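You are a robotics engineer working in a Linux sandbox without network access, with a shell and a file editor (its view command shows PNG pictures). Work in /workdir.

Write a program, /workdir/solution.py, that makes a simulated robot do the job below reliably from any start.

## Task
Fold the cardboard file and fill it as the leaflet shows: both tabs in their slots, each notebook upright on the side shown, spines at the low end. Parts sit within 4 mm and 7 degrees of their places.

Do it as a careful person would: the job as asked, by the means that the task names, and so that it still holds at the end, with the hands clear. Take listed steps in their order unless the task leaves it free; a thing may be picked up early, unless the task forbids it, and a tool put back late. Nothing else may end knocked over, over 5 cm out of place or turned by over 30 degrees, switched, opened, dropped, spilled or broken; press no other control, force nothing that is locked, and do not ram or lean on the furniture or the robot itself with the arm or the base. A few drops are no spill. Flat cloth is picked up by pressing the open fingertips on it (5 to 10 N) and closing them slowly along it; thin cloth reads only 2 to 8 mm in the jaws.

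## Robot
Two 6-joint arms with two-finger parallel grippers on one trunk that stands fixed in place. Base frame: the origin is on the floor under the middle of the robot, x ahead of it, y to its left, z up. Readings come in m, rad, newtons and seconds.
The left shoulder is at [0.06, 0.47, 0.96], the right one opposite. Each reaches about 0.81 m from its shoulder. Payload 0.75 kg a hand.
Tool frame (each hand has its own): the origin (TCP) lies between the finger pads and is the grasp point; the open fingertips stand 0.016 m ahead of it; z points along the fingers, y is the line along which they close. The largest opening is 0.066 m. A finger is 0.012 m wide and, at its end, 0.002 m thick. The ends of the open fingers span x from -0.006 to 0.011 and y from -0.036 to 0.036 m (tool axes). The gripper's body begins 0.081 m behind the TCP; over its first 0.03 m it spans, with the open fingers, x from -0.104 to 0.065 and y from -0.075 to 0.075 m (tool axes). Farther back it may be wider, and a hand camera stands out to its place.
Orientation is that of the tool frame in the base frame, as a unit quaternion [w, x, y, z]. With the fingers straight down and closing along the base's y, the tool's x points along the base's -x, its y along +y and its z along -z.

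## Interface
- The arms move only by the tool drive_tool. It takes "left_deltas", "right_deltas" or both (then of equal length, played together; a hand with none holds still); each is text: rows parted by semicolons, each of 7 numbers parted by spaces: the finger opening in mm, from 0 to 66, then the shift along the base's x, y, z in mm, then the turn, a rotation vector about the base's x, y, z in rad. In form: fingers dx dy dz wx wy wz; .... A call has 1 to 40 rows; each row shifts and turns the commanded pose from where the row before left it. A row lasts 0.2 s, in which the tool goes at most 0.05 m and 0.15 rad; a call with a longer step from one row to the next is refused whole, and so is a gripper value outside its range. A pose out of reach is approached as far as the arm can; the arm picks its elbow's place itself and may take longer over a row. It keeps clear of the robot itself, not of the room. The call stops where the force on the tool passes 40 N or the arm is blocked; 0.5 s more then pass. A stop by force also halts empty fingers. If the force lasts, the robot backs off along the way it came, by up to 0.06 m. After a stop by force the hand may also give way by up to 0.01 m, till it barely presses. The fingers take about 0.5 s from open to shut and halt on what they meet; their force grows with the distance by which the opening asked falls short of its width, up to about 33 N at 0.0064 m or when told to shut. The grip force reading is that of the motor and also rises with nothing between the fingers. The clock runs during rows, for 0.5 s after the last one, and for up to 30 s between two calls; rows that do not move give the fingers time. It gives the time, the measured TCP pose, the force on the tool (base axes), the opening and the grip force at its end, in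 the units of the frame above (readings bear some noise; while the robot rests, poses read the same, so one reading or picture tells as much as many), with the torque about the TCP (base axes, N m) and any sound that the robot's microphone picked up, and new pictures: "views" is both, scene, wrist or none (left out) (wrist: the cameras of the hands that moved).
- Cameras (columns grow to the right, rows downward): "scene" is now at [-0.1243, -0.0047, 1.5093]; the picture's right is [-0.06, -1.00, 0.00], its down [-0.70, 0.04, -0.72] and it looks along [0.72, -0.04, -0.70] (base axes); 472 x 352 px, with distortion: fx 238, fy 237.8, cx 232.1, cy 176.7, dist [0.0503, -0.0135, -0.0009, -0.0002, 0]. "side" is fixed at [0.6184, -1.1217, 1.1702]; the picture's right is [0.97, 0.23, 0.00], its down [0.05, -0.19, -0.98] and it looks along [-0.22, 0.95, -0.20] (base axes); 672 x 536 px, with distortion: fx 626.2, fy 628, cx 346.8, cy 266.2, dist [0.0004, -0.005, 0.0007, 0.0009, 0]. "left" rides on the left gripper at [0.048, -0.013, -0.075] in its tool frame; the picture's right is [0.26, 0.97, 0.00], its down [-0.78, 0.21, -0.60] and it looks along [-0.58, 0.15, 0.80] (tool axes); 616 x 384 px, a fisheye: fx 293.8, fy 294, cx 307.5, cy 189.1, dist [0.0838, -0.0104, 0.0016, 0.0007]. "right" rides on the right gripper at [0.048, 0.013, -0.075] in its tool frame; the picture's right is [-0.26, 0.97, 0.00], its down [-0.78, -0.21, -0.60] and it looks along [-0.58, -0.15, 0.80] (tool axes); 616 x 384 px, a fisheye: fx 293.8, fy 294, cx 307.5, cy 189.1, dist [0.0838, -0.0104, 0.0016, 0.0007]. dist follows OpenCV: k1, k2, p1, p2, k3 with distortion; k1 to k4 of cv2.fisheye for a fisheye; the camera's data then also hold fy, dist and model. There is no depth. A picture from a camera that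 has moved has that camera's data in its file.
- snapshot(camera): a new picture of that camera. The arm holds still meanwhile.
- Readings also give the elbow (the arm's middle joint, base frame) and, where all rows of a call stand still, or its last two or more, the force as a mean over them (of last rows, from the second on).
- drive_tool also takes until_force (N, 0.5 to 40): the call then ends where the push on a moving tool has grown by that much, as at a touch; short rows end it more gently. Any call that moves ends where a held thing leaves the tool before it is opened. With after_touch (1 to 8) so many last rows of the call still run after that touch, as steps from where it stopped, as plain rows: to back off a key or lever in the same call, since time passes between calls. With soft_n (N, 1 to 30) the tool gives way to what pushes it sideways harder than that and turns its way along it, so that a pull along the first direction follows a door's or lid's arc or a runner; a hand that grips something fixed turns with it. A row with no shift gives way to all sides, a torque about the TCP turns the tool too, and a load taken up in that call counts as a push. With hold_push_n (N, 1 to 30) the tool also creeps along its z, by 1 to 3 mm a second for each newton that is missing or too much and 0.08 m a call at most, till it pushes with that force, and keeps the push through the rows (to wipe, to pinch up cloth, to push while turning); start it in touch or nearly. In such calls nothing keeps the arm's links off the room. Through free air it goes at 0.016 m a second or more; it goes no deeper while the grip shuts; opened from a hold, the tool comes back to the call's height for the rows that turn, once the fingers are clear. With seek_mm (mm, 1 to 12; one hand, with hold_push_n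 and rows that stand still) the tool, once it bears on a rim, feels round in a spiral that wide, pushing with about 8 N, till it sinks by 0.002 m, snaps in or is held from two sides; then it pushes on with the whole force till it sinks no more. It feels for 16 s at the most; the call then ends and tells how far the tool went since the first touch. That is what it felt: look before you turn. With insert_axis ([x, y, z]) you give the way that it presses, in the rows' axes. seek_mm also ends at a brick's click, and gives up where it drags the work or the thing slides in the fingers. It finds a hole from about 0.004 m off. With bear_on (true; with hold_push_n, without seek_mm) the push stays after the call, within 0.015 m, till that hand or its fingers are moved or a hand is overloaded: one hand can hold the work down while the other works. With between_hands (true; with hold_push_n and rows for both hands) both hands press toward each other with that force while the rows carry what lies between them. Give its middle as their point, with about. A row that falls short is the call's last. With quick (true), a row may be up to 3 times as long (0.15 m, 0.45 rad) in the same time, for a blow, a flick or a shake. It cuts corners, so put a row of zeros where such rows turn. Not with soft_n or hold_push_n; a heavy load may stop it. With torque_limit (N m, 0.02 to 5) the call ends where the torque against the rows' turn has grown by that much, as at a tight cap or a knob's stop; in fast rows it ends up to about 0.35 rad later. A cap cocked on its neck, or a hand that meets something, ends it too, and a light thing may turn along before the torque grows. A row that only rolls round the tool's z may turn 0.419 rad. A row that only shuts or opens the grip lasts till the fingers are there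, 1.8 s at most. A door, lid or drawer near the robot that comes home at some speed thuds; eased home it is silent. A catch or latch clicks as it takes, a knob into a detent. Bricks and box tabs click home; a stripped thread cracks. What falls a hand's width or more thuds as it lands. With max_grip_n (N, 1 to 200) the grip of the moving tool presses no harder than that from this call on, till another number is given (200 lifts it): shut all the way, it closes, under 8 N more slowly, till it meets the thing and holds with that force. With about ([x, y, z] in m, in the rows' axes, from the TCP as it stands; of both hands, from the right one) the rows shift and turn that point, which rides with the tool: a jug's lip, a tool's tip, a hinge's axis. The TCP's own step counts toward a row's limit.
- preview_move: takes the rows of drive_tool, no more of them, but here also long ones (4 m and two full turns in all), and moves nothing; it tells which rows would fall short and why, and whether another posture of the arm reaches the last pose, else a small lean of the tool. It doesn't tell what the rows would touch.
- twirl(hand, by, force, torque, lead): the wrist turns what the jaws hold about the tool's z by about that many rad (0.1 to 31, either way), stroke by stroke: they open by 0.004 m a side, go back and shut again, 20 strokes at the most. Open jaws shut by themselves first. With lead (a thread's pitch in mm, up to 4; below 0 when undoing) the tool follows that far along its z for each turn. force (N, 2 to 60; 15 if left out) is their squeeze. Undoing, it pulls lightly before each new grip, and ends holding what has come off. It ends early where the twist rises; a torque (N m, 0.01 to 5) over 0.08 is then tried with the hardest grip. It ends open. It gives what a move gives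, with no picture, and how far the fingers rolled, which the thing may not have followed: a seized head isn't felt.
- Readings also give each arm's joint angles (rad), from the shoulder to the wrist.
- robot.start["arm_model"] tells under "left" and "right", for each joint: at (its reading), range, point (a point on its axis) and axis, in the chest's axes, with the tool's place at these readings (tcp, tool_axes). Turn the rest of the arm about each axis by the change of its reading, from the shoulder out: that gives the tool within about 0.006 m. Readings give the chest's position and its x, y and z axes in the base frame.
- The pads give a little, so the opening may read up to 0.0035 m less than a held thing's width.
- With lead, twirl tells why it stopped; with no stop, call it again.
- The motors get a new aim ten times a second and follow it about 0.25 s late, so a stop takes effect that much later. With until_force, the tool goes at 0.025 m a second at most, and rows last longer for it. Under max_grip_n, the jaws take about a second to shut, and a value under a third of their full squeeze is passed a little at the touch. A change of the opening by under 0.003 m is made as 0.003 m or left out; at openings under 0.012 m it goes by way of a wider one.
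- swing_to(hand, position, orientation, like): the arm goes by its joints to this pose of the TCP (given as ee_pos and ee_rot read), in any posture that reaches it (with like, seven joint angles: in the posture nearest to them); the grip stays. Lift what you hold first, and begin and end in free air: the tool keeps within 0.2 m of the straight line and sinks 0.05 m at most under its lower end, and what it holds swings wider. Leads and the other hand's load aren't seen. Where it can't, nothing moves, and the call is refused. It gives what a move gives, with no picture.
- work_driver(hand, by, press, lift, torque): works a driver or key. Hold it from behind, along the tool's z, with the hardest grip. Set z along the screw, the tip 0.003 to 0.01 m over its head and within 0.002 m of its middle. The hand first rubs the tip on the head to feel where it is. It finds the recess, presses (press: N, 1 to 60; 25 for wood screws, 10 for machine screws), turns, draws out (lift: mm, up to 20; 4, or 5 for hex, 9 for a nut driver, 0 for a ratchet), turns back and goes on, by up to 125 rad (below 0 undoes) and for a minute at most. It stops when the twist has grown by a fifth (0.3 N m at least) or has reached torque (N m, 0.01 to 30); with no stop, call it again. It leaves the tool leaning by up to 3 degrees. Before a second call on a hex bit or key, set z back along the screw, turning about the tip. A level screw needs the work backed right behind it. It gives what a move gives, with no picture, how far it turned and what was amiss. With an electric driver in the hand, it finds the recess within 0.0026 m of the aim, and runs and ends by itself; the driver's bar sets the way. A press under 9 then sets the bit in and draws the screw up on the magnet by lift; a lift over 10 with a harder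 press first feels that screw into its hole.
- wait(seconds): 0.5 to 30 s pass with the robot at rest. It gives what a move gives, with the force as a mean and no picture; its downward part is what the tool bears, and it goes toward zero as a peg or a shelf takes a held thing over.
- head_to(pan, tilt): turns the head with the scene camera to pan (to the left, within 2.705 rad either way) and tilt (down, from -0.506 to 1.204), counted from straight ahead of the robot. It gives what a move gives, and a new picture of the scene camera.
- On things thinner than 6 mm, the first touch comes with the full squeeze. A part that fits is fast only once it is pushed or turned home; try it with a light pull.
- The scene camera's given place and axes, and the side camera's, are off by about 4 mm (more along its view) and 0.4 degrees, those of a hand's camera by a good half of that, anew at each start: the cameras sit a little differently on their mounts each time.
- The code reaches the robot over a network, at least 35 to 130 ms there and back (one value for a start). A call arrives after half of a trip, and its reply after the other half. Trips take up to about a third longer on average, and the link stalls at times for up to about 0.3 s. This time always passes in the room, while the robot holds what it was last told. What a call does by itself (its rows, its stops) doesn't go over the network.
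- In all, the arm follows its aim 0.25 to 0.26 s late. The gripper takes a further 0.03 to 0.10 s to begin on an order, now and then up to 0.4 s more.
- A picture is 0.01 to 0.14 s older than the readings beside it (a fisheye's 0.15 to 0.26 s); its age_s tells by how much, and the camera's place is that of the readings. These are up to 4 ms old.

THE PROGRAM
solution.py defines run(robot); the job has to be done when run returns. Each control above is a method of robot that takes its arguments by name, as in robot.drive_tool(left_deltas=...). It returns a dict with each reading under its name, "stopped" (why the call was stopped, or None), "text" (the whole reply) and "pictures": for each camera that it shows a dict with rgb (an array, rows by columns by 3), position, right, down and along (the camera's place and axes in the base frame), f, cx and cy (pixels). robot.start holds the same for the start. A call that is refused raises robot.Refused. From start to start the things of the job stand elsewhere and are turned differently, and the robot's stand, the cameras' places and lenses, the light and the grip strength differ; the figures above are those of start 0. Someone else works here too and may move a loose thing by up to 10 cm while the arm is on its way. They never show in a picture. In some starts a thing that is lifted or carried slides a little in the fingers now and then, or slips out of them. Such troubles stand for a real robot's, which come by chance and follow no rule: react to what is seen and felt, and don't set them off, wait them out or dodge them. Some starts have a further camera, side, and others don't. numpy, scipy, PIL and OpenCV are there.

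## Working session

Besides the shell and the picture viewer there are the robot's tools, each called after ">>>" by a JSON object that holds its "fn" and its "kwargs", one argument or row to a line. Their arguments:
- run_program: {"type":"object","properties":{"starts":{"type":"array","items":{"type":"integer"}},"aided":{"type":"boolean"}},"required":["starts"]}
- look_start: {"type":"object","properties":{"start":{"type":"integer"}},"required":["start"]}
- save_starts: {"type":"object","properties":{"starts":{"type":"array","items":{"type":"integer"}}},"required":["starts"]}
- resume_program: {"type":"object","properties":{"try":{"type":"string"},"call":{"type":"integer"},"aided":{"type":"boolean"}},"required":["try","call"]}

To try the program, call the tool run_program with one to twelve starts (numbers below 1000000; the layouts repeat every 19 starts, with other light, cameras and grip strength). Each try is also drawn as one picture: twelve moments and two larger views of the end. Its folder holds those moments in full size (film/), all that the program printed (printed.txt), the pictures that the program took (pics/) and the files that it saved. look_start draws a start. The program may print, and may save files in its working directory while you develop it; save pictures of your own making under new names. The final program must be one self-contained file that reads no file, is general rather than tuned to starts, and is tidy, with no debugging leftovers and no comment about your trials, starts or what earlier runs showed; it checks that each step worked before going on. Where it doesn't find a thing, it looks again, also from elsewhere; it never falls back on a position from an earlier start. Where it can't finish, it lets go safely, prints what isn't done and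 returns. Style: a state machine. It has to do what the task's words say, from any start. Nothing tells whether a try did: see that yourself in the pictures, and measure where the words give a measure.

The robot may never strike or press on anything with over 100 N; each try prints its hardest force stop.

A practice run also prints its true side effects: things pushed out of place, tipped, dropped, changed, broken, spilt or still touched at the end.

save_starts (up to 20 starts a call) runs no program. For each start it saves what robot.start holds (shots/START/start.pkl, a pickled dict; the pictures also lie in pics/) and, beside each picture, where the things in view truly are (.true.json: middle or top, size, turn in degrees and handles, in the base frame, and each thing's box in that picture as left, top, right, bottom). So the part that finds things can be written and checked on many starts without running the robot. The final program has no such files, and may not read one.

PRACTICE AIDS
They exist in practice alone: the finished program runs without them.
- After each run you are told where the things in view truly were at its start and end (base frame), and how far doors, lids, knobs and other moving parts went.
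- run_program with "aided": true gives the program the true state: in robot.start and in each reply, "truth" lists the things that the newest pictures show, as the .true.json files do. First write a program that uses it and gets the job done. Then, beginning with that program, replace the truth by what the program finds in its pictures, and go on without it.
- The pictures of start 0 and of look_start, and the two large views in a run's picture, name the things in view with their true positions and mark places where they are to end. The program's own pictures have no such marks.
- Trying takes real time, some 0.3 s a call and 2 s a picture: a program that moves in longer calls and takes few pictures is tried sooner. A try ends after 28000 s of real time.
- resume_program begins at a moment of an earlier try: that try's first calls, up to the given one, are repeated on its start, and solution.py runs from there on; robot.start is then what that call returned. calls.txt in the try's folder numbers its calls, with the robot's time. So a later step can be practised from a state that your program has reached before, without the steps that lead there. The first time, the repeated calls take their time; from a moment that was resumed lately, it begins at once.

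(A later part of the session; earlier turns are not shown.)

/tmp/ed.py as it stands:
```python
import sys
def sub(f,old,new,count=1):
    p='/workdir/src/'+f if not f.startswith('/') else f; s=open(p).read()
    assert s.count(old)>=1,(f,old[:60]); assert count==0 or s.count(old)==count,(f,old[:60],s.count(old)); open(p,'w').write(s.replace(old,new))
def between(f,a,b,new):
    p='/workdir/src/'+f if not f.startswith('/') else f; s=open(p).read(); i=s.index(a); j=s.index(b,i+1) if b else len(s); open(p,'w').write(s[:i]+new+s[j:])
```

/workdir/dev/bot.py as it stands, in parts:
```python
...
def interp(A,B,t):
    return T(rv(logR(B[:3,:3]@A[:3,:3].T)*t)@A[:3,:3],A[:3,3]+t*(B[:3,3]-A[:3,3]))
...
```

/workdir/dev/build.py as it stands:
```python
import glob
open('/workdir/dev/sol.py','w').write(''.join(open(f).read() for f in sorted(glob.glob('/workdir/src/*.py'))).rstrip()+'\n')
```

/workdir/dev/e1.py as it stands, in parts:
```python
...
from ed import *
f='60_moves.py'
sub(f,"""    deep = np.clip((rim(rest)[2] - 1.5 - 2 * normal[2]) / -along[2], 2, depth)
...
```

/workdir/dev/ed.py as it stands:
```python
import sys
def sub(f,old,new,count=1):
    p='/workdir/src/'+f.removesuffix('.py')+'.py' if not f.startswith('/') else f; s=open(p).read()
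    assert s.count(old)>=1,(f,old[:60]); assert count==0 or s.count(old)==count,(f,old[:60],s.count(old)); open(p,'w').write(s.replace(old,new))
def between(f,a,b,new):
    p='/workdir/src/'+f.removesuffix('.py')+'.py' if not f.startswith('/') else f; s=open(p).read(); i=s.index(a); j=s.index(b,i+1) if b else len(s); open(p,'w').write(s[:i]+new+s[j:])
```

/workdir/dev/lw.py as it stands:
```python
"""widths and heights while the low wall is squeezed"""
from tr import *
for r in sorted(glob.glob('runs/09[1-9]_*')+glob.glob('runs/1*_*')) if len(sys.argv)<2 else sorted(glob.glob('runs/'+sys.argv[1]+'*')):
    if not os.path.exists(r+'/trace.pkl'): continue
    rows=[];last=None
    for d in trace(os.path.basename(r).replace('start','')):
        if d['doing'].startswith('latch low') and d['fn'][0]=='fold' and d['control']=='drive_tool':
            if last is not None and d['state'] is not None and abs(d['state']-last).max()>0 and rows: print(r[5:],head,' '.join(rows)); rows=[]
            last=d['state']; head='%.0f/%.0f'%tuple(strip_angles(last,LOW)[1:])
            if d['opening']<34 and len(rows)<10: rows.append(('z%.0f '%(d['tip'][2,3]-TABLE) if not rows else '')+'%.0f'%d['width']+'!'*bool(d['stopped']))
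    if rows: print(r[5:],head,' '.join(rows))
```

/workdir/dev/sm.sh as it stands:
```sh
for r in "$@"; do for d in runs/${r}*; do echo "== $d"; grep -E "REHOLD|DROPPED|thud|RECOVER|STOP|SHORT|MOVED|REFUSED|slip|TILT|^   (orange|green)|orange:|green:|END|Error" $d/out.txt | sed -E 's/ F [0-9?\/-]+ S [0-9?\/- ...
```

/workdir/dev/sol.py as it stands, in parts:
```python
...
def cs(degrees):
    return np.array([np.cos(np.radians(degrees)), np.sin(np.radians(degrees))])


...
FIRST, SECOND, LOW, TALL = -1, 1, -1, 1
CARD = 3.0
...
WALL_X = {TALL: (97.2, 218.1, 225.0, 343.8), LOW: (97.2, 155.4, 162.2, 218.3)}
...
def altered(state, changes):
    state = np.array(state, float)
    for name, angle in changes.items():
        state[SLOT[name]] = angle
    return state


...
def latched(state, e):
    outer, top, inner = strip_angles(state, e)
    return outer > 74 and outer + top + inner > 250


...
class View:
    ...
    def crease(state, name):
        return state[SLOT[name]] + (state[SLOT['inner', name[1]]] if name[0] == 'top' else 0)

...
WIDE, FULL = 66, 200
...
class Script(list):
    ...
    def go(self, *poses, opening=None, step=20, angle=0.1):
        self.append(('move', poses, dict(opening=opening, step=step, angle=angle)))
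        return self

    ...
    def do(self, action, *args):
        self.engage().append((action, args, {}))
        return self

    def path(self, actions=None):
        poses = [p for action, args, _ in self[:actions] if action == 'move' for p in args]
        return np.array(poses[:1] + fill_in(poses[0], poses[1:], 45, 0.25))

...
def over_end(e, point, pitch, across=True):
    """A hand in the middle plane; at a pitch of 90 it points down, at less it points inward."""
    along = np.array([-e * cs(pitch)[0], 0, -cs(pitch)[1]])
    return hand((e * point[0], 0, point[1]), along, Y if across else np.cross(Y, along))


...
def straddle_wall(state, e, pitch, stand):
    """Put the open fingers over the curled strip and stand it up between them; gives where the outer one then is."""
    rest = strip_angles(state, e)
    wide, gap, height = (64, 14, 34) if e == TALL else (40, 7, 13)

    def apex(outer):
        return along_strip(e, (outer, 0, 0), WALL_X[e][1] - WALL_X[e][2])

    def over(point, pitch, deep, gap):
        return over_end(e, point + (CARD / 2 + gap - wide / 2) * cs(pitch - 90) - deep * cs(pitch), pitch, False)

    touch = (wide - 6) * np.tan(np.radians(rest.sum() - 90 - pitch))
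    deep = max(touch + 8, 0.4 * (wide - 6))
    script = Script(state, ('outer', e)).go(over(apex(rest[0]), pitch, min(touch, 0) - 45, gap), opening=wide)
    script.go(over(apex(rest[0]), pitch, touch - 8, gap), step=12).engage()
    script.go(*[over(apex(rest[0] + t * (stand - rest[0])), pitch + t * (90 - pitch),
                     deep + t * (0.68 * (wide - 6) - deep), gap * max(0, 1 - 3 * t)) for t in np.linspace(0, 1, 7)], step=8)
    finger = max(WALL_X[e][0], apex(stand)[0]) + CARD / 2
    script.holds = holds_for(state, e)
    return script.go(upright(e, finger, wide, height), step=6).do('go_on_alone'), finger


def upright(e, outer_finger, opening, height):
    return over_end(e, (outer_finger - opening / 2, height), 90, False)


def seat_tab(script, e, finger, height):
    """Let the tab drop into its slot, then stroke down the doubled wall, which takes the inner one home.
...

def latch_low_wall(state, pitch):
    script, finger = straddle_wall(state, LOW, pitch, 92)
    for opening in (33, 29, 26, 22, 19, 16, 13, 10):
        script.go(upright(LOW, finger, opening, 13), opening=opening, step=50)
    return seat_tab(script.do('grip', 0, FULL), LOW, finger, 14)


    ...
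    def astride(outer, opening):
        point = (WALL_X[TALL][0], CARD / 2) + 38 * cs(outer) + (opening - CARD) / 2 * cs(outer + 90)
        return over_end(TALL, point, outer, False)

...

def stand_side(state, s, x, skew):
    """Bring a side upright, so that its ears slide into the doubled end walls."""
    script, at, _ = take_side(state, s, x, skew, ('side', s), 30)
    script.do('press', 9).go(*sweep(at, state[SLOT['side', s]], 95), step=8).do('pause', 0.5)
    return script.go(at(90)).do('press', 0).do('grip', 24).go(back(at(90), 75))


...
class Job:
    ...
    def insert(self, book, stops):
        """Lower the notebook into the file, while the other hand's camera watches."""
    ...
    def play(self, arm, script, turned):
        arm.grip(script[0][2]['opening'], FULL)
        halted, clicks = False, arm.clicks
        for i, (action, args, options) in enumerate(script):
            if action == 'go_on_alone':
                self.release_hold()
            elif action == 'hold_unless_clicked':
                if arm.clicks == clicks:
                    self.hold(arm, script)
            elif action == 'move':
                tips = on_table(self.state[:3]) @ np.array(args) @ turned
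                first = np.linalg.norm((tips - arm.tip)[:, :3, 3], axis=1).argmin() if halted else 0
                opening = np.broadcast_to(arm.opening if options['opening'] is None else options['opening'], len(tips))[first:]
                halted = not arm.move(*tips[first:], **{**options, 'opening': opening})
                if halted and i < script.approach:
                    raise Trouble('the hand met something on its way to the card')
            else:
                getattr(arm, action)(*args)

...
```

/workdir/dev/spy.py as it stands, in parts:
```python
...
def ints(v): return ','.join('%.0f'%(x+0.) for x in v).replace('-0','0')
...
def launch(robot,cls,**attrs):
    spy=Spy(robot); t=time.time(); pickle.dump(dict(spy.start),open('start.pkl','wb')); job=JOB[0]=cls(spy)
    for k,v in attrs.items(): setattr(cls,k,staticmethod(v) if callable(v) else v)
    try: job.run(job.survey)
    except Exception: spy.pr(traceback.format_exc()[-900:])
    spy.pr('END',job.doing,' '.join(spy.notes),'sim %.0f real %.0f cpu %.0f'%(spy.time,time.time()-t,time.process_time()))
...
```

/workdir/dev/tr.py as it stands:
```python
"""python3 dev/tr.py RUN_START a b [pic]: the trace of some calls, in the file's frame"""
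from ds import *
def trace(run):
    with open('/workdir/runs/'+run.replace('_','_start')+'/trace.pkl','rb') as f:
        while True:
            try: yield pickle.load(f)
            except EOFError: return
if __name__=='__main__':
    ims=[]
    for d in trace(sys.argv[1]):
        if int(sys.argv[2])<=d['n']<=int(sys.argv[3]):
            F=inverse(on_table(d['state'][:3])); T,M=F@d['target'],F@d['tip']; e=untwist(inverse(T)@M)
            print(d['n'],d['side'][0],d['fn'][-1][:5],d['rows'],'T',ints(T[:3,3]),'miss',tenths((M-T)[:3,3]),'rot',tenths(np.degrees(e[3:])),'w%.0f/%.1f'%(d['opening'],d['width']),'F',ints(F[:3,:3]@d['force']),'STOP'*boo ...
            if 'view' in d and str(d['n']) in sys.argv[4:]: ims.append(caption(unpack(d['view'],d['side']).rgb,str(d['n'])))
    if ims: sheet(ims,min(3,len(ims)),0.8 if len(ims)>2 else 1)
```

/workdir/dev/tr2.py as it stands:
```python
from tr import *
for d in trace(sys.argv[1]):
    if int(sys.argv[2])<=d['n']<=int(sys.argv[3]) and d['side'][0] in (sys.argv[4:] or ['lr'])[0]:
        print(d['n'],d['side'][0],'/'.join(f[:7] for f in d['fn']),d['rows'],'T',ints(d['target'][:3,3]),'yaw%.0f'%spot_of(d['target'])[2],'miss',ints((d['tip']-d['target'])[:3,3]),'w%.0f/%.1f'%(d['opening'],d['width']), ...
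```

```bash
cd /workdir; cat > dev/edit.py <<'E'
from ed import *
sub('60_moves','else (40, 7, 13)','else (40, 7, 6)')
sub('60_moves','''def latch_low_wall(state, pitch):
''','''def latch_low_wall(state, pitch):
    """The inner finger pushes at the very foot of the strip, or the second crease does not give."""
''')
sub('60_moves','upright(LOW, finger, opening, 13)','upright(LOW, finger, opening, 6)')
E
python3 dev/edit.py && python3 dev/build.py; cat > solution.py <<'E'
import sys
sys.path.insert(0,'/workdir/dev')
from spy import *
def run(robot):
    launch(robot,Logged,MOST_TROUBLES=5,stop_at=lambda s,n: latched(s.state,LOW) or s.tries['latch the low wall']>2)
E
```

```text
(no output)
```

>>> {"fn": "run_program", "kwargs": {
  "starts": [309,279,257,240],
  "aided": true
}}

```text
start 309: the program ran to its end; ended at 869 s after 474 calls; force stops 0; side effects: none; picture: runs/103_start309/film.png
truly, at the start (base frame, m): cardboard file middle [0.419, 0.108, 0.741], turned -96.0 degrees; orange notebook middle [0.377, -0.295, 0.842], turned -5.0 degrees; green notebook middle [0.371, -0.367, 0.855], turned -5.0 degrees; cardboard file first side middle [0.337, 0.104, 0.741], turned to -0.0 degrees (shut 90.0, open 0.0); cardboard file first side tall ear middle [0.319, 0.01, 0.741], turned to 0.0 degrees (shut 90.0, open 0.0); notebook rack middle [0.374, -0.331, 0.775], turned -95.0 degrees; cardboard file tall outer wall middle [0.403, -0.049, 0.741], turned to 0.0 degrees (shut 90.0, open 0.0); cardboard file first side low ear middle [0.372, 0.22, 0.741], turned to 0.0 degrees (shut 90.0, open 0.0); cardboard file second side middle [0.499, 0.088, 0.741], turned to -0.0 degrees (shut 90.0, open 0.0); cardboard file second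 side tall ear middle [0.498, -0.008, 0.741], turned to 0.0 degrees (shut 90.0, open 0.0); cardboard file low outer wall middle [0.432, 0.234, 0.741], turned to 0.0 degrees (shut 90.0, open 0.0); cardboard file second side low ear middle [0.488, 0.209, 0.741], turned to 0.0 degrees (shut 90.0, open 0.0); cardboard file tall wall top middle [0.397, -0.113, 0.741], turned to -0.0 degrees (shut 90.0, open 0.0); cardboard file low wall top middle [0.435, 0.266, 0.741], turned to -0.0 degrees (shut 90.0, open 0.0); cardboard file low inner wall middle [0.438, 0.297, 0.741], turned to -0.0 degrees (shut 90.0, open 0.0); cardboard file tall inner wall middle [0.391, -0.175, 0.741], turned to -0.0 degrees (shut 90.0, open 0.0)
truly, at the end (base frame, m): cardboard file middle [0.441, 0.104, 0.741], turned -108.0 degrees; orange notebook middle [0.377, -0.295, 0.842], turned -5.0 degrees; green notebook middle [0.371, -0.367, 0.855], turned -5.0 degrees; cardboard file first side middle [0.38, 0.112, 0.782], turned to 54.9 degrees (shut 90.0, open 0.0); cardboard file low wall top middle [0.471, 0.196, 0.8], turned to 82.5 degrees (shut 90.0, open 0.0); cardboard file first side low ear middle [0.436, 0.205, 0.771], turned to 86.8 degrees (shut 90.0, open 0.0); cardboard file low inner wall middle [0.47, 0.191, 0.772], turned to 96.7 degrees (shut 90.0, open 0.0); cardboard file first side tall ear middle [0.358, 0.026, 0.796], turned to 61.8 degrees (shut 90.0, open 0.0); cardboard file low outer wall middle [0.472, 0.198, 0.771], turned to 87.0 degrees (shut 90.0, open 0.0); cardboard file second side low ear middle [0.505, 0.183, 0.771], turned to 86.8 degrees (shut 90.0, open 0.0); cardboard file second side middle [0.495, 0.074, 0.782], turned to 54.2 degrees (shut 90.0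, open 0.0); cardboard file second side tall ear middle [0.463, -0.009, 0.796], turned to 60.2 degrees (shut 90.0, open 0.0); cardboard file tall outer wall middle [0.396, -0.036, 0.776], turned to 34.7 degrees (shut 90.0, open 0.0); cardboard file tall wall top middle [0.379, -0.086, 0.812], turned to 0.5 degrees (shut 90.0, open 0.0); cardboard file tall inner wall middle [0.364, -0.134, 0.849], turned to 0.6 degrees (shut 90.0, open 0.0); notebook rack middle [0.374, -0.331, 0.775], turned -95.0 degrees
truly, parts that move: cardboard file first side turns from 90 (shut) to 0 (open) degrees: -0 at the start, -0 to 122.1 on the way, 54.9 at the end; cardboard file first side tall ear turns from 90 (shut) to 0 (open) degrees: 0 at the start, -3.7 to 117.1 on the way, 61.8 at the end; cardboard file tall outer wall turns from 90 (shut) to 0 (open) degrees: 0 at the start, -1.3 to 88.9 on the way, 34.7 at the end; cardboard file first side low ear turns from 90 (shut) to 0 (open) degrees: 0 at the start, 0 to 119.9 on the way, 86.8 at the end; cardboard file second side turns from 90 (shut) to 0 (open) degrees: -0 at the start, -0 to 120.6 on the way, 54.2 at the end; cardboard file second side tall ear turns from 90 (shut) to 0 (open) degrees: 0 at the start, -0.3 to 114.4 on the way, 60.2 at the end; cardboard file low outer wall turns from 90 (shut) to 0 (open) degrees: 0 at the start, -4.1 to 99.3 on the way, 87 at the end; cardboard file second side low ear turns from 90 (shut) to 0 (open) degrees: 0 at the start, 0 to 117.3 on the way, 86.8 at the end

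start 279: the program ran to its end; ended at 1011 s after 529 calls; force stops 1, the hardest at 48 N; side effects: none; picture: runs/103_start279/film.png
truly, at the start (base frame, m): cardboard file middle [0.403, 0.194, 0.741], turned -73.0 degrees; orange notebook middle [0.687, -0.124, 0.842], turned 24.0 degrees; green notebook middle [0.716, -0.19, 0.855], turned 24.0 degrees; cardboard file first side middle [0.328, 0.159, 0.741], turned to -0.0 degrees (shut 90.0, open 0.0); cardboard file first side low ear middle [0.316, 0.279, 0.741], turned to 0.0 degrees (shut 90.0, open 0.0); cardboard file first side tall ear middle [0.348, 0.065, 0.741], turned to 0.0 degrees (shut 90.0, open 0.0); cardboard file low outer wall middle [0.366, 0.315, 0.741], turned to 0.0 degrees (shut 90.0, open 0.0); cardboard file low wall top middle [0.357, 0.346, 0.741], turned to -0.0 degrees (shut 90.0, open 0.0); cardboard file second side middle [0.484, 0.206, 0.741], turned to -0.0 degrees (shut 90.0, open 0.0); cardboard file second side low ear middle [0.428, 0.313, 0.741], turned to 0.0 degrees (shut 90.0, open 0.0); cardboard file tall outer wall middle [0.449, 0.043, 0.741], turned to 0.0 degrees (shut 90.0, open 0.0); cardboard file low inner wall middle [0.348, 0.376, 0.741], turned to -0.0 degrees (shut 90.0, open 0.0); cardboard file second side tall ear middle [0.52, 0.117, 0.741], turned to 0.0 degrees (shut 90.0, open 0.0); cardboard file tall wall top middle [0.467, -0.019, 0.741], turned to -0.0 degrees (shut 90.0, open 0.0)
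truly, at the end (base frame, m): cardboard file middle [0.45, 0.105, 0.741], turned -109.0 degrees; orange notebook middle [0.687, -0.124, 0.842], turned 24.0 degrees; green notebook middle [0.716, -0.19, 0.855], turned 24.0 degrees; cardboard file low wall top middle [0.481, 0.197, 0.8], turned to 83.2 degrees (shut 90.0, open 0.0); cardboard file low outer wall middle [0.482, 0.199, 0.771], turned to 87.1 degrees (shut 90.0, open 0.0); cardboard file low inner wall middle [0.48, 0.192, 0.772], turned to 96.0 degrees (shut 90.0, open 0.0); cardboard file second side low ear middle [0.515, 0.183, 0.771], turned to 86.9 degrees (shut 90.0, open 0.0); cardboard file first side low ear middle [0.447, 0.207, 0.771], turned to 86.8 degrees (shut 90.0, open 0.0); file leaflet middle [0.689, 0.343, 0.873], turned -49.0 degrees; cardboard file second side middle [0.504, 0.075, 0.782], turned to 53.5 degrees (shut 90.0, open 0.0); cardboard file first side middle [0.39, 0.114, 0.783], turned to 55.7 degrees (shut 90.0, open 0.0); cardboard file second side tall ear middle [0.471, -0.008, 0.795], turned to 59.1 degrees (shut 90.0, open 0.0); cardboard file first side tall ear middle [0.366, 0.028, 0.797], turned to 62.3 degrees (shut 90.0, open 0.0); cardboard file tall outer wall middle [0.402, -0.034, 0.775], turned to 33.8 degrees (shut 90.0, open 0.0); cardboard file tall wall top middle [0.385, -0.085, 0.811], turned to 0.7 degrees (shut 90.0, open 0.0); cardboard file tall inner wall middle [0.369, -0.133, 0.847], turned to 0.7 degrees (shut 90.0, open 0.0)
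truly, parts that move: cardboard file first side turns from 90 (shut) to 0 (open) degrees: -0 at the start, -0 to 121.7 on the way, 55.7 at the end; cardboard file first side low ear turns from 90 (shut) to 0 (open) degrees: 0 at the start, 0 to 117.1 on the way, 86.8 at the end; cardboard file first side tall ear turns from 90 (shut) to 0 (open) degrees: 0 at the start, -2.6 to 117.9 on the way, 62.3 at the end; cardboard file low outer wall turns from 90 (shut) to 0 (open) degrees: 0 at the start, -2.8 to 97 on the way, 87.1 at the end; cardboard file low wall top turns from 90 (shut) to 0 (open) degrees: -0 at the start, -0.3 to 120.5 on the way, 83.2 at the end; cardboard file second side turns from 90 (shut) to 0 (open) degrees: -0 at the start, -0.1 to 122.4 on the way, 53.5 at the end; cardboard file second side low ear turns from 90 (shut) to 0 (open) degrees: 0 at the start, 0 to 117.3 on the way, 86.9 at the end; cardboard file tall outer wall turns from 90 (shut) to 0 (open) degrees: 0 at the start, -1.5 to 88.1 on the way, 33.8 at the end
Trouble: the hand met something on its way to the card

start 257: the program ran to its end; ended at 1160 s after 600 calls; force stops 1, the hardest at 40 N; side effects: none; picture: runs/103_start257/film.png
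truly, at the start (base frame, m): cardboard file middle [0.516, 0.28, 0.741], turned -122.0 degrees; orange notebook middle [0.425, -0.144, 0.842], turned 24.0 degrees; green notebook middle [0.454, -0.209, 0.855], turned 24.0 degrees; cardboard file first side tall ear middle [0.383, 0.237, 0.741], turned to 0.0 degrees (shut 90.0, open 0.0); cardboard file tall outer wall middle [0.432, 0.146, 0.741], turned to 0.0 degrees (shut 90.0, open 0.0); cardboard file first side middle [0.441, 0.314, 0.741], turned to -0.0 degrees (shut 90.0, open 0.0); cardboard file tall wall top middle [0.398, 0.092, 0.741], turned to -0.0 degrees (shut 90.0, open 0.0); blue plug middle [0.582, -0.579, 0.746], turned 0.0 degrees; cardboard file tall inner wall middle [0.365, 0.039, 0.741], turned to -0.0 degrees (shut 90.0, open 0.0); cardboard file second side tall ear middle [0.535, 0.141, 0.741], turned to 0.0 degrees (shut 90.0, open 0.0); cardboard file second side middle [0.579, 0.227, 0.741], turned to -0.0 degrees (shut 90.0, open 0.0); cardboard file first side low ear middle [0.524, 0.402, 0.741], turned to 0.0 degrees (shut 90.0, open 0.0); cardboard file low outer wall middle [0.584, 0.387, 0.741], turned to 0.0 degrees (shut 90.0, open 0.0); green plug middle [0.68, -0.577, 0.746], turned 0.0 degrees; cardboard file second side low ear middle [0.623, 0.34, 0.741], turned to 0.0 degrees (shut 90.0, open 0.0); cardboard file low wall top middle [0.601, 0.414, 0.741], turned to -0.0 degrees (shut 90.0, open 0.0)
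truly, at the end (base frame, m): cardboard file middle [0.456, 0.125, 0.741], turned -118.0 degrees; orange notebook middle [0.425, -0.144, 0.842], turned 24.0 degrees; green notebook middle [0.454, -0.209, 0.855], turned 24.0 degrees; cardboard file low wall top middle [0.502, 0.211, 0.8], turned to 84.8 degrees (shut 90.0, open 0.0); cardboard file first side low ear middle [0.468, 0.226, 0.771], turned to 86.6 degrees (shut 90.0, open 0.0); cardboard file low outer wall middle [0.503, 0.213, 0.771], turned to 86.8 degrees (shut 90.0, open 0.0); cardboard file low inner wall middle [0.499, 0.206, 0.772], turned to 94.5 degrees (shut 90.0, open 0.0); cardboard file second side low ear middle [0.533, 0.191, 0.771], turned to 86.6 degrees (shut 90.0, open 0.0); cardboard file first side middle [0.396, 0.144, 0.781], turned to 53.0 degrees (shut 90.0, open 0.0); cardboard file second side middle [0.505, 0.086, 0.782], turned to 53.5 degrees (shut 90.0, open 0.0); cardboard file first side tall ear middle [0.357, 0.063, 0.795], turned to 56.6 degrees (shut 90.0, open 0.0); cardboard file second side tall ear middle [0.458, 0.01, 0.795], turned to 59.2 degrees (shut 90.0, open 0.0); file leaflet middle [0.794, 0.214, 0.873], turned -104.0 degrees; cardboard file tall outer wall middle [0.387, -0.004, 0.777], turned to 35.4 degrees (shut 90.0, open 0.0); cardboard file tall wall top middle [0.362, -0.05, 0.814], turned to 0.7 degrees (shut 90.0, open 0.0); blue plug middle [0.582, -0.579, 0.746], turned 0.0 degrees
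truly, parts that move: cardboard file first side tall ear turns from 90 (shut) to 0 (open) degrees: 0 at the start, 0 to 117.5 on the way, 56.6 at the end; cardboard file tall outer wall turns from 90 (shut) to 0 (open) degrees: 0 at the start, -1.1 to 88.8 on the way, 35.4 at the end; cardboard file first side turns from 90 (shut) to 0 (open) degrees: -0 at the start, -0 to 120.8 on the way, 53 at the end; cardboard file tall wall top turns from 90 (shut) to 0 (open) degrees: -0 at the start, -0.1 to 4.1 on the way, 0.7 at the end; cardboard file tall inner wall turns from 90 (shut) to 0 (open) degrees: -0 at the start, -0.1 to 2.6 on the way, 0.8 at the end; cardboard file second side tall ear turns from 90 (shut) to 0 (open) degrees: 0 at the start, 0 to 112.2 on the way, 59.2 at the end; cardboard file second side turns from 90 (shut) to 0 (open) degrees: -0 at the start, -0 to 123.4 on the way, 53.5 at the end; cardboard file first side low ear turns from 90 (shut) to 0 (open) degrees: 0 at the start, 0 to 120 on the way, 86.6 at the end

start 240: the program ran to its end; ended at 987 s after 510 calls; force stops 0; side effects: none; picture: runs/103_start240/film.png
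truly, at the start (base frame, m): cardboard file middle [0.368, 0.283, 0.741], turned -107.0 degrees; orange notebook middle [0.339, -0.138, 0.842], turned 1.0 degrees; green notebook middle [0.34, -0.21, 0.855], turned 1.0 degrees; notebook rack middle [0.339, -0.174, 0.775], turned -89.0 degrees; cardboard file first side middle [0.287, 0.296, 0.741], turned to -0.0 degrees (shut 90.0, open 0.0); cardboard file tall inner wall middle [0.283, 0.012, 0.741], turned to -0.0 degrees (shut 90.0, open 0.0); cardboard file first side tall ear middle [0.25, 0.207, 0.741], turned to 0.0 degrees (shut 90.0, open 0.0); cardboard file second side middle [0.443, 0.248, 0.741], turned to -0.0 degrees (shut 90.0, open 0.0); cardboard file tall outer wall middle [0.321, 0.132, 0.741], turned to -0.0 degrees (shut 90.0, open 0.0); cardboard file second side tall ear middle [0.422, 0.154, 0.741], turned to 0.0 degrees (shut 90.0, open 0.0); cardboard file tall wall top middle [0.302, 0.071, 0.741], turned to -0.0 degrees (shut 90.0, open 0.0); cardboard file first side low ear middle [0.344, 0.403, 0.741], turned to 0.0 degrees (shut 90.0, open 0.0); cardboard file second side low ear middle [0.456, 0.368, 0.741], turned to 0.0 degrees (shut 90.0, open 0.0); cardboard file low outer wall middle [0.406, 0.404, 0.741], turned to 0.0 degrees (shut 90.0, open 0.0); cardboard file low wall top middle [0.416, 0.435, 0.741], turned to -0.0 degrees (shut 90.0, open 0.0); cardboard file low inner wall middle [0.425, 0.465, 0.741], turned to -0.0 degrees (shut 90.0, open 0.0)
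truly, at the end (base frame, m): cardboard file middle [0.353, 0.156, 0.741], turned -132.0 degrees; orange notebook middle [0.339, -0.138, 0.842], turned 1.0 degrees; green notebook middle [0.34, -0.21, 0.855], turned 1.0 degrees; cardboard file first side tall ear middle [0.247, 0.116, 0.797], turned to 63.3 degrees (shut 90.0, open 0.0); cardboard file first side middle [0.301, 0.186, 0.783], turned to 56.8 degrees (shut 90.0, open 0.0); cardboard file tall wall top middle [0.22, 0.006, 0.812], turned to 0.7 degrees (shut 90.0, open 0.0); cardboard file tall inner wall middle [0.187, -0.032, 0.849], turned to 0.7 degrees (shut 90.0, open 0.0); cardboard file tall outer wall middle [0.255, 0.045, 0.776], turned to 34.5 degrees (shut 90.0, open 0.0); cardboard file second side tall ear middle [0.325, 0.047, 0.798], turned to 62.6 degrees (shut 90.0, open 0.0); cardboard file first side low ear middle [0.389, 0.25, 0.771], turned to 87.6 degrees (shut 90.0, open 0.0); cardboard file low wall top middle [0.416, 0.227, 0.8], turned to 82.2 degrees (shut 90.0, open 0.0); cardboard file second side middle [0.388, 0.109, 0.784], turned to 59.0 degrees (shut 90.0, open 0.0); cardboard file low inner wall middle [0.413, 0.224, 0.772], turned to 97.0 degrees (shut 90.0, open 0.0); cardboard file low outer wall middle [0.418, 0.229, 0.771], turned to 87.9 degrees (shut 90.0, open 0.0); cardboard file second side low ear middle [0.441, 0.204, 0.771], turned to 87.6 degrees (shut 90.0, open 0.0); blue plug middle [0.482, -0.579, 0.746], turned 0.0 degrees
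truly, parts that move: cardboard file first side turns from 90 (shut) to 0 (open) degrees: -0 at the start, -0 to 121.8 on the way, 56.8 at the end; cardboard file tall inner wall turns from 90 (shut) to 0 (open) degrees: -0 at the start, -0.2 to 2.7 on the way, 0.7 at the end; cardboard file first side tall ear turns from 90 (shut) to 0 (open) degrees: 0 at the start, 0 to 119.5 on the way, 63.3 at the end; cardboard file second side turns from 90 (shut) to 0 (open) degrees: -0 at the start, -0 to 125.1 on the way, 59 at the end; cardboard file tall outer wall turns from 90 (shut) to 0 (open) degrees: -0 at the start, -0.9 to 88.7 on the way, 34.5 at the end; cardboard file second side tall ear turns from 90 (shut) to 0 (open) degrees: 0 at the start, 0 to 118 on the way, 62.6 at the end; cardboard file tall wall top turns from 90 (shut) to 0 (open) degrees: -0 at the start, -0.2 to 4.1 on the way, 0.7 at the end; cardboard file first side low ear turns from 90 (shut) to 0 (open) degrees: 0 at the start, 0 to 120.6 on the way, 87.6 at the end
```

```bash
cd /workdir; python3 dev/lw.py 103; grep -E "low wall|STOP|RECOV" runs/103*/out.txt | sed -E 's/ +/ /g; s/runs\///; s/\/out.txt//' | cut -c1-200
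```

```text
103_start240 69/16 z4 34 29 26! 21 18 16 12! 13 8 12
103_start257 68/14 z6 32 31 31 31 31 30 30 30 30 30
103_start279 72/11 z3 34 28 25 22! 18 15! 13! 9 8 14
103_start309 68/14 z4 32 31 29 22! 19 16! 12 9! 8 14
103_start240: 408 raise low wall:4(0.45) @408,463,-95 F 60/64/63 S 56/62/63 L 46/1/1 T 37/1/1 
103_start240: 454 curl low wall:0(0.42) @362,166,-131 F 57/64/63 S 58/63/63 L 52/62/25 T 36/1/1 
103_start240: 510 latch low wall:0(0.42) @361,168,-131 F 57/88/63 S 59/88/63 L 88/82/97 T 34/1/1 slip slip REHOLD w8 click
103_start257: 497 slide l 440,120,-120 @445,119,-120 F 55/64/62 S 57/63/59 L 0/0/0 T 35/1/1 STOP the force on the tool passed its limit at 40 N
103_start257: 514 raise low wall:4(0.40) @448,121,-119 F 56/64/62 S 57/63/59 L 48/1/1 T 37/1/1 
103_start257: 545 curl low wall:0(0.30) @447,121,-117 F 54/64/57 S 53/63/59 L 54/76/2 T 36/1/1? !liw+12 
103_start257: 600 latch low wall:0(0.43) @454,129,-118 F 53/87/57 S 54/87/59 L 87/85/94 T 35/1/1 REHOLD w28 click slip
103_start279: 83 lift first side:5(0.37) @403,189,-73 F 0/31/0 S 0/0/0 L 0/0/0 T 0/0/0 v3 STOP the force on the tool passed its limit at 48 N RECOVER(the hand met something on its way to the card)
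103_start279: 442 raise low wall:4(0.44) @443,102,-109 F 58/62/62 S 53/62/59 L 47/1/1 T 37/1/1 
103_start279: 474 curl low wall:5(0.40) @445,103,-109 F 58/63/62 S 54/62/59 L 52/63/22 T 36/1/1 !sste+10,liw-10 
103_start279: 529 latch low wall:0(0.44) @448,102,-109 F 56/87/62 S 54/87/59 L 87/83/96 T 34/1/1 slip slip slip REHOLD w9 click
103_start309: 398 raise low wall:4(0.39) @444,101,-109 F 56/64/62 S 55/62/60 L 48/1/1 T 36/0/1 !fste+11 
103_start309: 429 curl low wall:0(0.46) @445,104,-108 F 56/64/62 S 54/62/60 L 54/71/10 T 36/0/1 !fste+14 
103_start309: 474 latch low wall:0(0.46) @447,101,-108 F 55/87/62 S 54/87/60 L 87/82/97 T 35/0/1 slip slip click slip
```

```bash
cd /workdir; python3 dev/tr.py 103_257 556 586 | grep -v " r " | cut -c1-150; python3 dev/tr.py 103_279 494 516 | grep -v " r "| cut -c1-150; python3 dev/tr.py 103_279 66 74 | cut -c1-150; grep -n "click" runs/103_start{257,279,240}/calls.txt | head; sed -n 1,24p runs/103_start257/out.txt | cut -c1-130
```

```text
556 l move 1 T -151,0,97 miss 0.1,3.8,1.8 rot -0.1,-0.5,0.1 w40/40.0 F 2,-11,0  
557 l move 4 T -130,0,66 miss -0.4,1.4,1.1 rot 0.2,-0.2,0.0 w40/40.0 F -1,3,3  
558 l move 16 T -77,0,37 miss -2.6,2.0,1.2 rot -0.3,-0.1,-0.2 w40/40.3 F -2,-6,1  
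559 l move 6 T -79,0,6 miss -2.5,1.1,2.5 rot -0.5,-0.4,0.2 w40/40.1 F 0,3,3  
566 l move 1 T -82,0,6 miss 0.3,-1.1,-0.3 rot -0.0,0.1,0.1 w33/31.7 F 0,-6,1  
567 l move 1 T -84,0,6 miss 1.2,-0.1,0.1 rot -0.0,-0.1,0.3 w29/31.3 F 1,-2,1  
568 l move 1 T -86,0,6 miss 2.6,-0.0,0.5 rot 0.0,-0.1,0.4 w26/30.8 F 1,-3,1  
569 l move 1 T -88,0,6 miss 2.3,0.8,0.4 rot 0.0,-0.2,0.4 w22/30.6 F 2,7,0  
570 l move 1 T -89,0,6 miss 3.2,0.8,0.6 rot 0.1,-0.2,0.3 w19/30.6 F 3,4,0  
571 l move 1 T -91,0,6 miss 2.1,1.2,0.9 rot 0.1,-0.3,0.2 w16/30.4 F 2,3,0  
572 l move 1 T -92,0,6 miss 2.1,1.6,0.9 rot 0.1,-0.3,0.3 w13/30.4 F 3,7,-1  
573 l move 1 T -94,0,6 miss 1.5,1.4,1.2 rot 0.1,-0.3,0.2 w10/30.4 F 2,6,-1  
574 l grip 1 T -94,0,6 miss 1.4,1.5,1.4 rot 0.1,-0.3,0.2 w0/30.2 F 1,6,-1  
575 l grip 1 T -94,0,6 miss 1.4,1.4,1.5 rot 0.1,-0.3,0.2 w14/30.2 F 2,5,-1  
576 l move 1 T -94,0,14 miss -1.9,-0.7,-0.5 rot -0.1,0.3,0.0 w14/27.7 F 0,3,-1  
577 l grip 1 T -94,0,14 miss -2.4,-0.6,-0.1 rot -0.2,0.2,0.1 w0/27.5 F 2,6,-2  
578 l move 4 T -94,0,6 miss -2.4,1.3,2.6 rot -0.1,-0.2,0.2 w0/27.7 F 0,0,5  
579 l pause 1 T -94,0,6 miss -2.4,1.1,1.6 rot -0.1,-0.2,0.2 w0/27.7 F 0,-1,4  
586 l grip 1 T -94,0,6 miss -8.9,0.7,-0.6 rot -0.5,-0.2,0.0 w14/13.9 F 0,-3,-1 STOP 
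495 l move 1 T -82,0,6 miss -1.0,-0.9,-2.8 rot -0.2,0.2,0.3 w33/33.9 F 3,9,0  
496 l move 1 T -84,0,6 miss -0.7,-0.2,-1.9 rot -0.2,-0.0,0.4 w29/27.7 F 1,1,-4  
497 l move 1 T -86,0,6 miss -0.4,-0.1,-1.5 rot 0.0,-0.0,0.4 w26/25.2 F 3,9,-2  
498 l move 1 T -88,0,6 miss -0.3,0.5,-1.0 rot -0.2,-0.1,0.4 w22/22.4 F 0,2,0 STOP 
499 l move 1 T -89,0,6 miss -0.3,-3.4,-2.9 rot 0.0,0.5,-0.3 w19/18.2 F 2,7,-4  
500 l move 1 T -91,0,6 miss -0.5,-3.8,-2.8 rot -0.0,0.7,-0.4 w16/14.8 F 0,2,1 STOP 
501 l move 1 T -92,0,6 miss -0.5,-0.2,-2.4 rot -0.1,-0.1,0.4 w13/12.9 F 0,2,0 STOP 
502 l move 1 T -94,0,6 miss 0.2,-2.0,-2.1 rot 0.1,0.5,-0.5 w10/9.0 F 1,-1,-4  
503 l grip 1 T -94,0,6 miss 0.2,-2.0,-1.7 rot 0.1,0.6,-0.5 w0/8.4 F 1,2,-1  
504 l grip 1 T -94,0,6 miss 0.6,-1.3,-0.7 rot 0.2,0.5,-0.6 w14/13.7 F -1,-1,-3  
505 l move 1 T -94,0,14 miss 0.5,1.0,-1.4 rot 0.2,-0.1,-0.8 w14/13.7 F 1,4,-3  
506 l grip 1 T -94,0,14 miss 0.2,0.3,-1.0 rot 0.1,0.1,-0.9 w0/8.7 F 1,7,1  
507 l move 4 T -94,0,6 miss -0.1,0.4,-0.4 rot 0.1,0.1,-0.9 w0/9.0 F 0,-5,4  
508 l pause 1 T -94,0,6 miss -0.1,0.6,-0.5 rot 0.1,0.0,-0.9 w0/9.0 F -1,-5,5  
515 l grip 1 T -94,0,6 miss 0.0,1.5,-0.9 rot 0.1,-0.1,-0.8 w14/14.0 F 1,1,0  
516 l grip 1 T -94,0,6 miss 0.1,1.4,-0.9 rot 0.1,-0.1,-0.8 w20/19.9 F 0,1,0  
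66 l swing 1 T -13,-121,187 miss 0.8,-0.8,-0.8 rot 0.2,0.1,0.3 w66/66.1 F 7,2,1  
67 l grip 1 T -13,-121,187 miss 0.6,-0.4,-1.3 rot 0.4,0.1,0.2 w66/66.1 F 7,0,0  
69 l swing 1 T -127,-56,162 miss 0.4,-0.7,-1.4 rot -0.2,0.3,-0.3 w66/66.1 F 4,2,0  
70 l swing 1 T -127,-56,72 miss -1.0,0.3,-0.4 rot -0.1,-0.1,-0.2 w66/66.1 F 1,1,5  
71 l grip 1 T -127,-56,72 miss -1.1,-0.0,-0.8 rot -0.0,-0.1,-0.1 w66/66.1 F 1,1,4  
72 l grip 1 T -127,-56,72 miss -0.8,-1.0,-1.0 rot -0.1,-0.0,-0.3 w24/24.4 F 0,1,3  
73 l move 1 T -127,-56,72 miss -0.9,-1.2,-1.1 rot -0.1,-0.0,-0.3 w24/24.4 F 0,2,2  
74 l move 3 T -127,-56,12 miss 0.8,0.8,0.5 rot 0.1,-0.1,-0.1 w24/24.4 F -2,-1,4  
  50 begin                        @514,284,-122 F 0/0/0 S 0/0/0 L 0/0/0 T 0/0/0 v3 
  73 lift first low ear:0(0.61)   @511,281,-121 F 0/13/0 S 0/0/0 L 0/0/0 T 0/0/0 v3 REFUSED swing_to it found no way there; nothin
  94 lift first low ear:1(0.62)   @503,276,-121 F 0/17/0 S 0/0/0 L 0/0/0 T 0/0/0 v3 
 112 slide l 460,300,-90          @462,298,-90 F 0/17/0 S 0/0/0 L 0/0/0 T 0/0/0? 
 135 lift first low ear:2(0.60)   @460,295,-89 F 0/37/0 S 0/0/0 L 0/0/0 T 0/0/0 v4 
 161 lift first side:0(0.39)      @459,289,-91 F 23/37/0 S 1/0/0 L 0/0/0 T 0/0/0 v3 
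 180 lift second low ear:0(0.50)  @459,286,-91 F 23/37/0 S 0/27/0 L 0/0/0 T 0/0/0 
 203 lift second side:0(0.36)     @460,281,-92 F 23/37/0 S 22/27/0 L 0/0/0 T 0/0/0? 
 226 raise first side:2(0.30)     @459,278,-92 F 49/37/0 S 22/27/0 L 0/0/0 T 0/0/0? 
 249 fold first side:0(0.46)      @460,277,-92 F 63/19/0 S 22/27/0 L 0/1/0 T 0/0/0 
 269 slide l 340,400,-80          @341,396,-79 F 63/19/0 S 22/27/0 L 0/0/0 T 0/0/0 
 295 raise second side:0(0.39)    @316,399,-86 F 61/19/0 S 35/27/0 L 0/0/0 T 0/0/0 v3 
 320 raise second side:1(0.43)    @318,398,-86 F 60/19/0 S 48/27/0 L 0/0/0 T 0/0/0 !ssle-15 v3 
 348 fold second side:2(0.31)     @317,399,-86 F 60/19/0 S 65/14/0 L 0/1/0 T 0/0/0 v4 
 368 slide l 380,380,-80          @380,380,-81 F 60/19/0 S 64/14/0 L 1/0/0 T 0/0/0 
 385 fold first tall ear:0(0.44)  @377,382,-78 F 60/19/62 S 64/14/0 L 0/0/0 T 0/0/0 
 403 fold second tall ear:2(0.47) @371,381,-76 F 60/19/62 S 59/14/59 L 1/0/0 T 0/0/0 
 423 slide l 380,380,-90          @380,381,-90 F 60/19/62 S 59/14/59 L 1/0/0 T 0/0/0 
 441 fold first low ear:1(0.37)   @378,380,-92 F 59/64/62 S 59/14/59 L 0/0/0 T 0/0/0 
 458 fold second low ear:0(0.42)  @375,380,-92 F 59/64/62 S 58/63/59 L 0/0/0 T 0/0/0 
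 477 raise tall wall:17(0.40)     @377,380,-92 F 55/64/62 S 57/63/59 L 0/0/0 T 35/1/1 v3 
 497 slide l 440,120,-120         @445,119,-120 F 55/64/62 S 57/63/59 L 0/0/0 T 35/1/1 STOP the force on the tool passed its limit
 514 raise low wall:4(0.40)       @448,121,-119 F 56/64/62 S 57/63/59 L 48/1/1 T 37/1/1 
 545 curl low wall:0(0.30)        @447,121,-117 F 54/64/57 S 53/63/59 L 54/76/2 T 36/1/1? !liw+12 
```

```bash
cd /workdir; python3 dev/tr.py 103_279 74 79 | cut -c1-150; python3 dev/tr2.py 103_279 69 79; cat > /tmp/j.py <<'E'
import sys; sys.path.insert(0,'/workdir/dev')
from tr import *
np.set_printoptions(precision=2)
for d in trace('103_279'):
    if 70<=d['n']<=76: print(d['n'],d['goal'],d['joints'],d['force'])
print(LOWEST,HIGHEST)
for d in trace('103_257'):
    if 478<=d['n']<=495 and d['stopped']: print(d['n'],d['fn'],d['rows'],d['goal'],d['joints'],d['force'],d['stopped'])
E
python3 /tmp/j.py; sed -n 75,77p runs/103_start279/calls.txt | cut -c1-600; python3 dev/tr2.py 103_257 482 492
```

```text
74 l move 3 T -127,-56,12 miss 0.8,0.8,0.5 rot 0.1,-0.1,-0.1 w24/24.4 F -2,-1,4  
75 l move 5 T -102,-56,12 miss -14.3,0.5,-2.5 rot -1.7,-0.3,-0.7 w24/24.1 F -3,-3,9 STOP 
76 l grip 1 T -116,-56,9 miss 14.2,-0.2,11.7 rot 3.1,-0.2,0.8 w66/61.9 F 6,-9,19  
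77 l move 9 T -123,-72,91 miss 0.1,-0.5,-0.9 rot 0.1,0.1,0.1 w66/65.5 F -2,0,-7  
78 l swing 1 T -107,-169,220 miss 0.6,0.8,0.3 rot -0.0,-0.0,-0.1 w66/65.5 F 1,1,-4  
79 l grip 1 T -107,-169,220 miss 0.6,0.0,0.6 rot -0.2,0.1,-0.1 w66/65.5 F 2,0,-5  
69 l travel/swing 1 T 312,294,902 yaw-149 miss -1,-1,-1 w66/66.1 F 4,-4,0 
70 l travel/swing 1 T 312,294,812 yaw-149 miss 0,1,0 w66/66.1 F 1,0,5 
71 l look/grip 1 T 312,294,812 yaw-149 miss 0,1,-1 w66/66.1 F 2,-1,4 
72 l fold/grip 1 T 312,294,812 yaw-149 miss -1,0,-1 w24/24.4 F 1,0,3 
73 l fold/move 1 T 312,294,812 yaw-149 miss -1,1,-1 w24/24.4 F 2,0,2 
74 l fold/move 3 T 312,294,752 yaw-149 miss 1,-1,1 w24/24.4 F -1,1,4 
75 l fold/move 5 T 319,270,752 yaw-149 miss -4,14,-2 w24/24.1 F -4,2,9 STOP
76 l let_go/grip 1 T 316,284,749 yaw-148 miss 4,-14,12 w66/61.9 F -7,-8,19 
77 l let_go/move 9 T 298,286,831 yaw-148 miss 0,0,-1 w66/65.5 F 0,2,-7 
78 l travel/swing 1 T 209,242,960 yaw-144 miss 1,0,0 w66/65.5 F 1,0,-4 
79 l look/grip 1 T 209,242,960 yaw-144 miss 0,-1,1 w66/65.5 F 1,-2,-5 
70 [ 0.56  0.01  2.79 -0.09 -0.39  1.11] [ 0.55  0.01  2.79 -0.09 -0.39  1.11] [1.4, -0.3, 4.7]
71 [ 0.56  0.01  2.79 -0.09 -0.39  1.11] [ 0.55  0.01  2.79 -0.09 -0.4   1.11] [1.7, -0.6, 4.3]
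72 [ 0.56  0.01  2.79 -0.09 -0.39  1.11] [ 0.56  0.01  2.79 -0.08 -0.39  1.1 ] [0.7, 0.4, 3.4]
73 [ 0.56  0.01  2.79 -0.09 -0.39  1.11] [ 0.56  0.01  2.8  -0.08 -0.39  1.1 ] [1.5, 0.4, 2.1]
74 [ 0.56  0.37  2.77 -0.04 -0.74  1.05] [ 0.56  0.37  2.77 -0.04 -0.74  1.05] [-1.3, 1.3, 3.8]
75 [ 0.64  0.38  2.71  0.05 -0.67  1.05] [ 0.62  0.37  2.73  0.05 -0.67  1.04] [-4.1, 2.0, 9.1]
76 [ 0.62  0.37  2.73  0.05 -0.67  1.04] [ 0.64  0.34  2.73  0.03 -0.68  1.05] [-6.7, -8.4, 19.0]
[-3.05 -1.81  0.04 -3.05 -1.83 -3.05] [3.05 1.22 3.11 3.05 2.2  3.05]
487 ['slide', 'grip'] 1 [-0.25  0.42  2.16 -0.05  0.56 -1.87] [-0.25  0.42  2.16 -0.05  0.56 -1.87] [0.1, -0.6, 7.5] stopped in row 1 (left hand): the force on the tool passed its limit at 40 N (the readings are from after the stop); the commanded pose is now the measured one
75 170.3 s drive_tool
76 172.7 s drive_tool
77 175.6 s swing_to
482 l slide/grip 1 T 383,568,800 yaw88 miss -1,1,-1 w66/66.1 F 2,1,2 
483 l slide/move 1 T 383,568,800 yaw88 miss -1,1,-1 w66/66.1 F 2,1,4 
484 l slide/move 3 T 383,568,752 yaw88 miss 0,0,1 w66/66.1 F 3,-1,3 
485 l slide/move 3 T 383,568,741 yaw88 miss -1,0,0 w66/65.9 F -1,0,4 
486 l slide/press 4 T 383,568,740 yaw88 miss -1,0,-1 w66/65.0 F 3,0,18 
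487 l slide/grip 1 T 383,568,740 yaw88 miss -1,0,0 w0/54.0 F 0,-1,8 STOP
488 l slide/press 4 T 382,568,740 yaw88 miss 0,0,0 w0/53.8 F 0,-1,0 
489 l slide/move 23 T 534,283,740 yaw60 miss 4,-1,4 w0/53.8 F -10,5,1 
490 l slide/grip 1 T 534,283,740 yaw60 miss 4,-1,4 w66/65.9 F -8,3,1 
491 l slide/move 3 T 534,283,801 yaw60 miss 0,-1,-1 w66/65.9 F -2,0,-4 
492 l slide/grip 1 T 534,283,801 yaw60 miss 1,-1,0 w66/65.9 F 1,-1,-3 
```

```bash
cd /workdir; cat > dev/edit.py <<'E'
from ed import *
sub('60_moves','else (40, 7, 6)','else (40, 7, 13)')
between('60_moves','def latch_low_wall(','def stand_side(','''def astride(e, outer, opening):
    """The outer finger lies along a wall that leans."""
    point = (WALL_X[e][0], CARD / 2) + (38 if e == TALL else 11.5) * cs(outer) + (opening - CARD) / 2 * cs(outer + 90)
    return over_end(e, point, outer, False)


def rock_upright(script, e):
    """Stand a leaning wall up between shut fingers: the tab digs into the floor and bends the second crease."""
    script.do('grip', 0, FULL).do('press', 8).go(astride(e, 82, 10), astride(e, 94, 10), step=4, angle=0.05).do('pause', 0.5)
    return script.do('grip', 13).do('grip', 0).do('press', 0)


def latch_low_wall(state, pitch):
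    """Squeeze the wall double. If the second crease does not give, the strip props the fingers open until it is rocked."""
    script, finger = straddle_wall(state, LOW, pitch, 92)
    for opening in (33, 29, 26, 22, 19, 16, 13, 10):
        script.go(upright(LOW, finger, opening, 13), opening=opening, step=50)
    script.do('grip', 0, FULL).do('if_propped_open').go(astride(LOW, 80, 16), astride(LOW, 68, 16), step=4, angle=0.05)
    return seat_tab(rock_upright(script, LOW).do('in_any_case'), LOW, finger, 14)


def latch_tall_wall(state, pitch, stand):
    """The wall leans while the fingers close, so that the strip does not prop them open."""
    script, finger = straddle_wall(state, TALL, pitch, stand)
    shut = WALL_X[TALL][0] + CARD / 2
    for opening in (57, 52, 47, 42, 37, 33, 29, 26):
        script.go(upright(TALL, np.interp(opening, (10, 116 - stand), (shut, finger)), opening, 34), opening=opening, step=50)
    script.go(astride(TALL, 72, 26), step=6, angle=0.06)
    for opening in (22, 19, 16, 13):
        script.go(astride(TALL, 72, opening), opening=opening)
    return seat_tab(rock_upright(script, TALL), TALL, shut, 40)


''')
sub('80_job','''        halted, clicks = False, arm.clicks
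''','''        halted, needless, clicks = False, False, arm.clicks
''')
sub('80_job','''            if action == 'go_on_alone':
''','''            if action in ('if_propped_open', 'in_any_case'):
                needless = action == 'if_propped_open' and arm.width < 15
            elif needless:
                continue
            elif action == 'go_on_alone':
''')
E
python3 dev/edit.py && python3 dev/build.py; cat > /tmp/j.py <<'E'
import sys; sys.path.insert(0,'/workdir/dev')
from spy import *
st=altered(np.zeros(15),{('outer',LOW):53,('top',LOW):70,('inner',LOW):10,('side',-1):55,('side',1):55})
s=latch_low_wall(st,55)
for a,args,o in s:
    print(a,[(ints(p[:3,3]),ints(100*p[:3,2])) for p in args] if a=='move' else args, o.get('opening'))
E
python3 /tmp/j.py | tail -24; cat dev/pl3.py | head -40
```

```text
move [('-91,0,13', '0,0,-100')] 16
move [('-92,0,13', '0,0,-100')] 13
move [('-94,0,13', '0,0,-100')] 10
grip (0, 200) None
if_propped_open () None
move [('-93,0,14', '17,0,-98'), ('-95,0,15', '37,0,-93')] None
grip (0, 200) None
press (8,) None
move [('-95,0,13', '14,0,-99'), ('-93,0,13', '-7,0,-100')] None
pause (0.5,) None
grip (13,) None
grip (0,) None
press (0,) None
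in_any_case () None
grip (14,) None
move [('-94,0,14', '0,0,-100')] None
grip (0, 5) None
move [('-94,0,6', '0,0,-100')] None
pause (0.5,) None
hold_unless_clicked () None
grip (14, 200) None
grip (20,) None
grip (40,) None
move [('-97,0,14', '0,0,-100'), ('-97,0,92', '0,0,-100')] None
from ds import *
from multiprocessing import Pool
class A:
    def __init__(s,h,room): s.side=h; s.reach=Reach(h); s.room=room
R={int(r[2][0].split('_')[1])%19:r[2] for r in pickle.load(open('/workdir/dev/S.pkl','rb'))}
def setup(s):
    k,st,room=R[s]; room.reserved=[]; room.things.update(TRUNK); room.file_states=[]; room.things['wall']=(room.things['leaflet'][0]@inverse(LEAFLET)@shift(y=250),np.array([500,50,900]))
    P=Planner(room,A('left',room),A('right',room)); P.left.partner,P.right.partner=P.right,P.left; return st,room,P
def one(s):
    st,room,P=setup(s); txt='%d %s:'%(s,st[:3].round().astype(int)); t=time.time(); steps=FOLDS+list(BOOKS)
    for i,f in enumerate(steps):
        for hop in range(4):
            if P.best_ease(f,st,st[None,:3])[0]>EASY-0.03 or f is BOOKS[1]: break
            r=P.relocation([x for x in steps[i:i+4] if x is not BOOKS[1]],st,[])
            if r is None: break
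            st=st.copy(); st[:3]=spot_of(on_table(st[:3])@r[1].carried[-1]); txt+=' %d>%s%s'%(i,r[0].side[0],st[:3].round().astype(int))
        e=P.ease(f,st,st[None,:3])[:,0]; k=(np.minimum(e,.3)-.005*np.arange(len(e))).argmax()
        if e[k]<0.17 or isinstance(f,Book): txt+=' %d:%s(%.2f)'%(i,P.ways_to_load(f)[k] if isinstance(f,Book) else k,e[k])
        if isinstance(f,Fold): st=altered(st,f.result)
        else: room.put(f,on_table(st[:3])@f.place)
    return ' '.join(txt.split()).replace(', ',',').replace('[ ','[').replace('np.int64','')+' %.0fs'%(time.time()-t)
if __name__=='__main__':
    for r in Pool(2).imap(one,list(map(int,sys.argv[1:])) or range(19)): print(r,flush=True)
```

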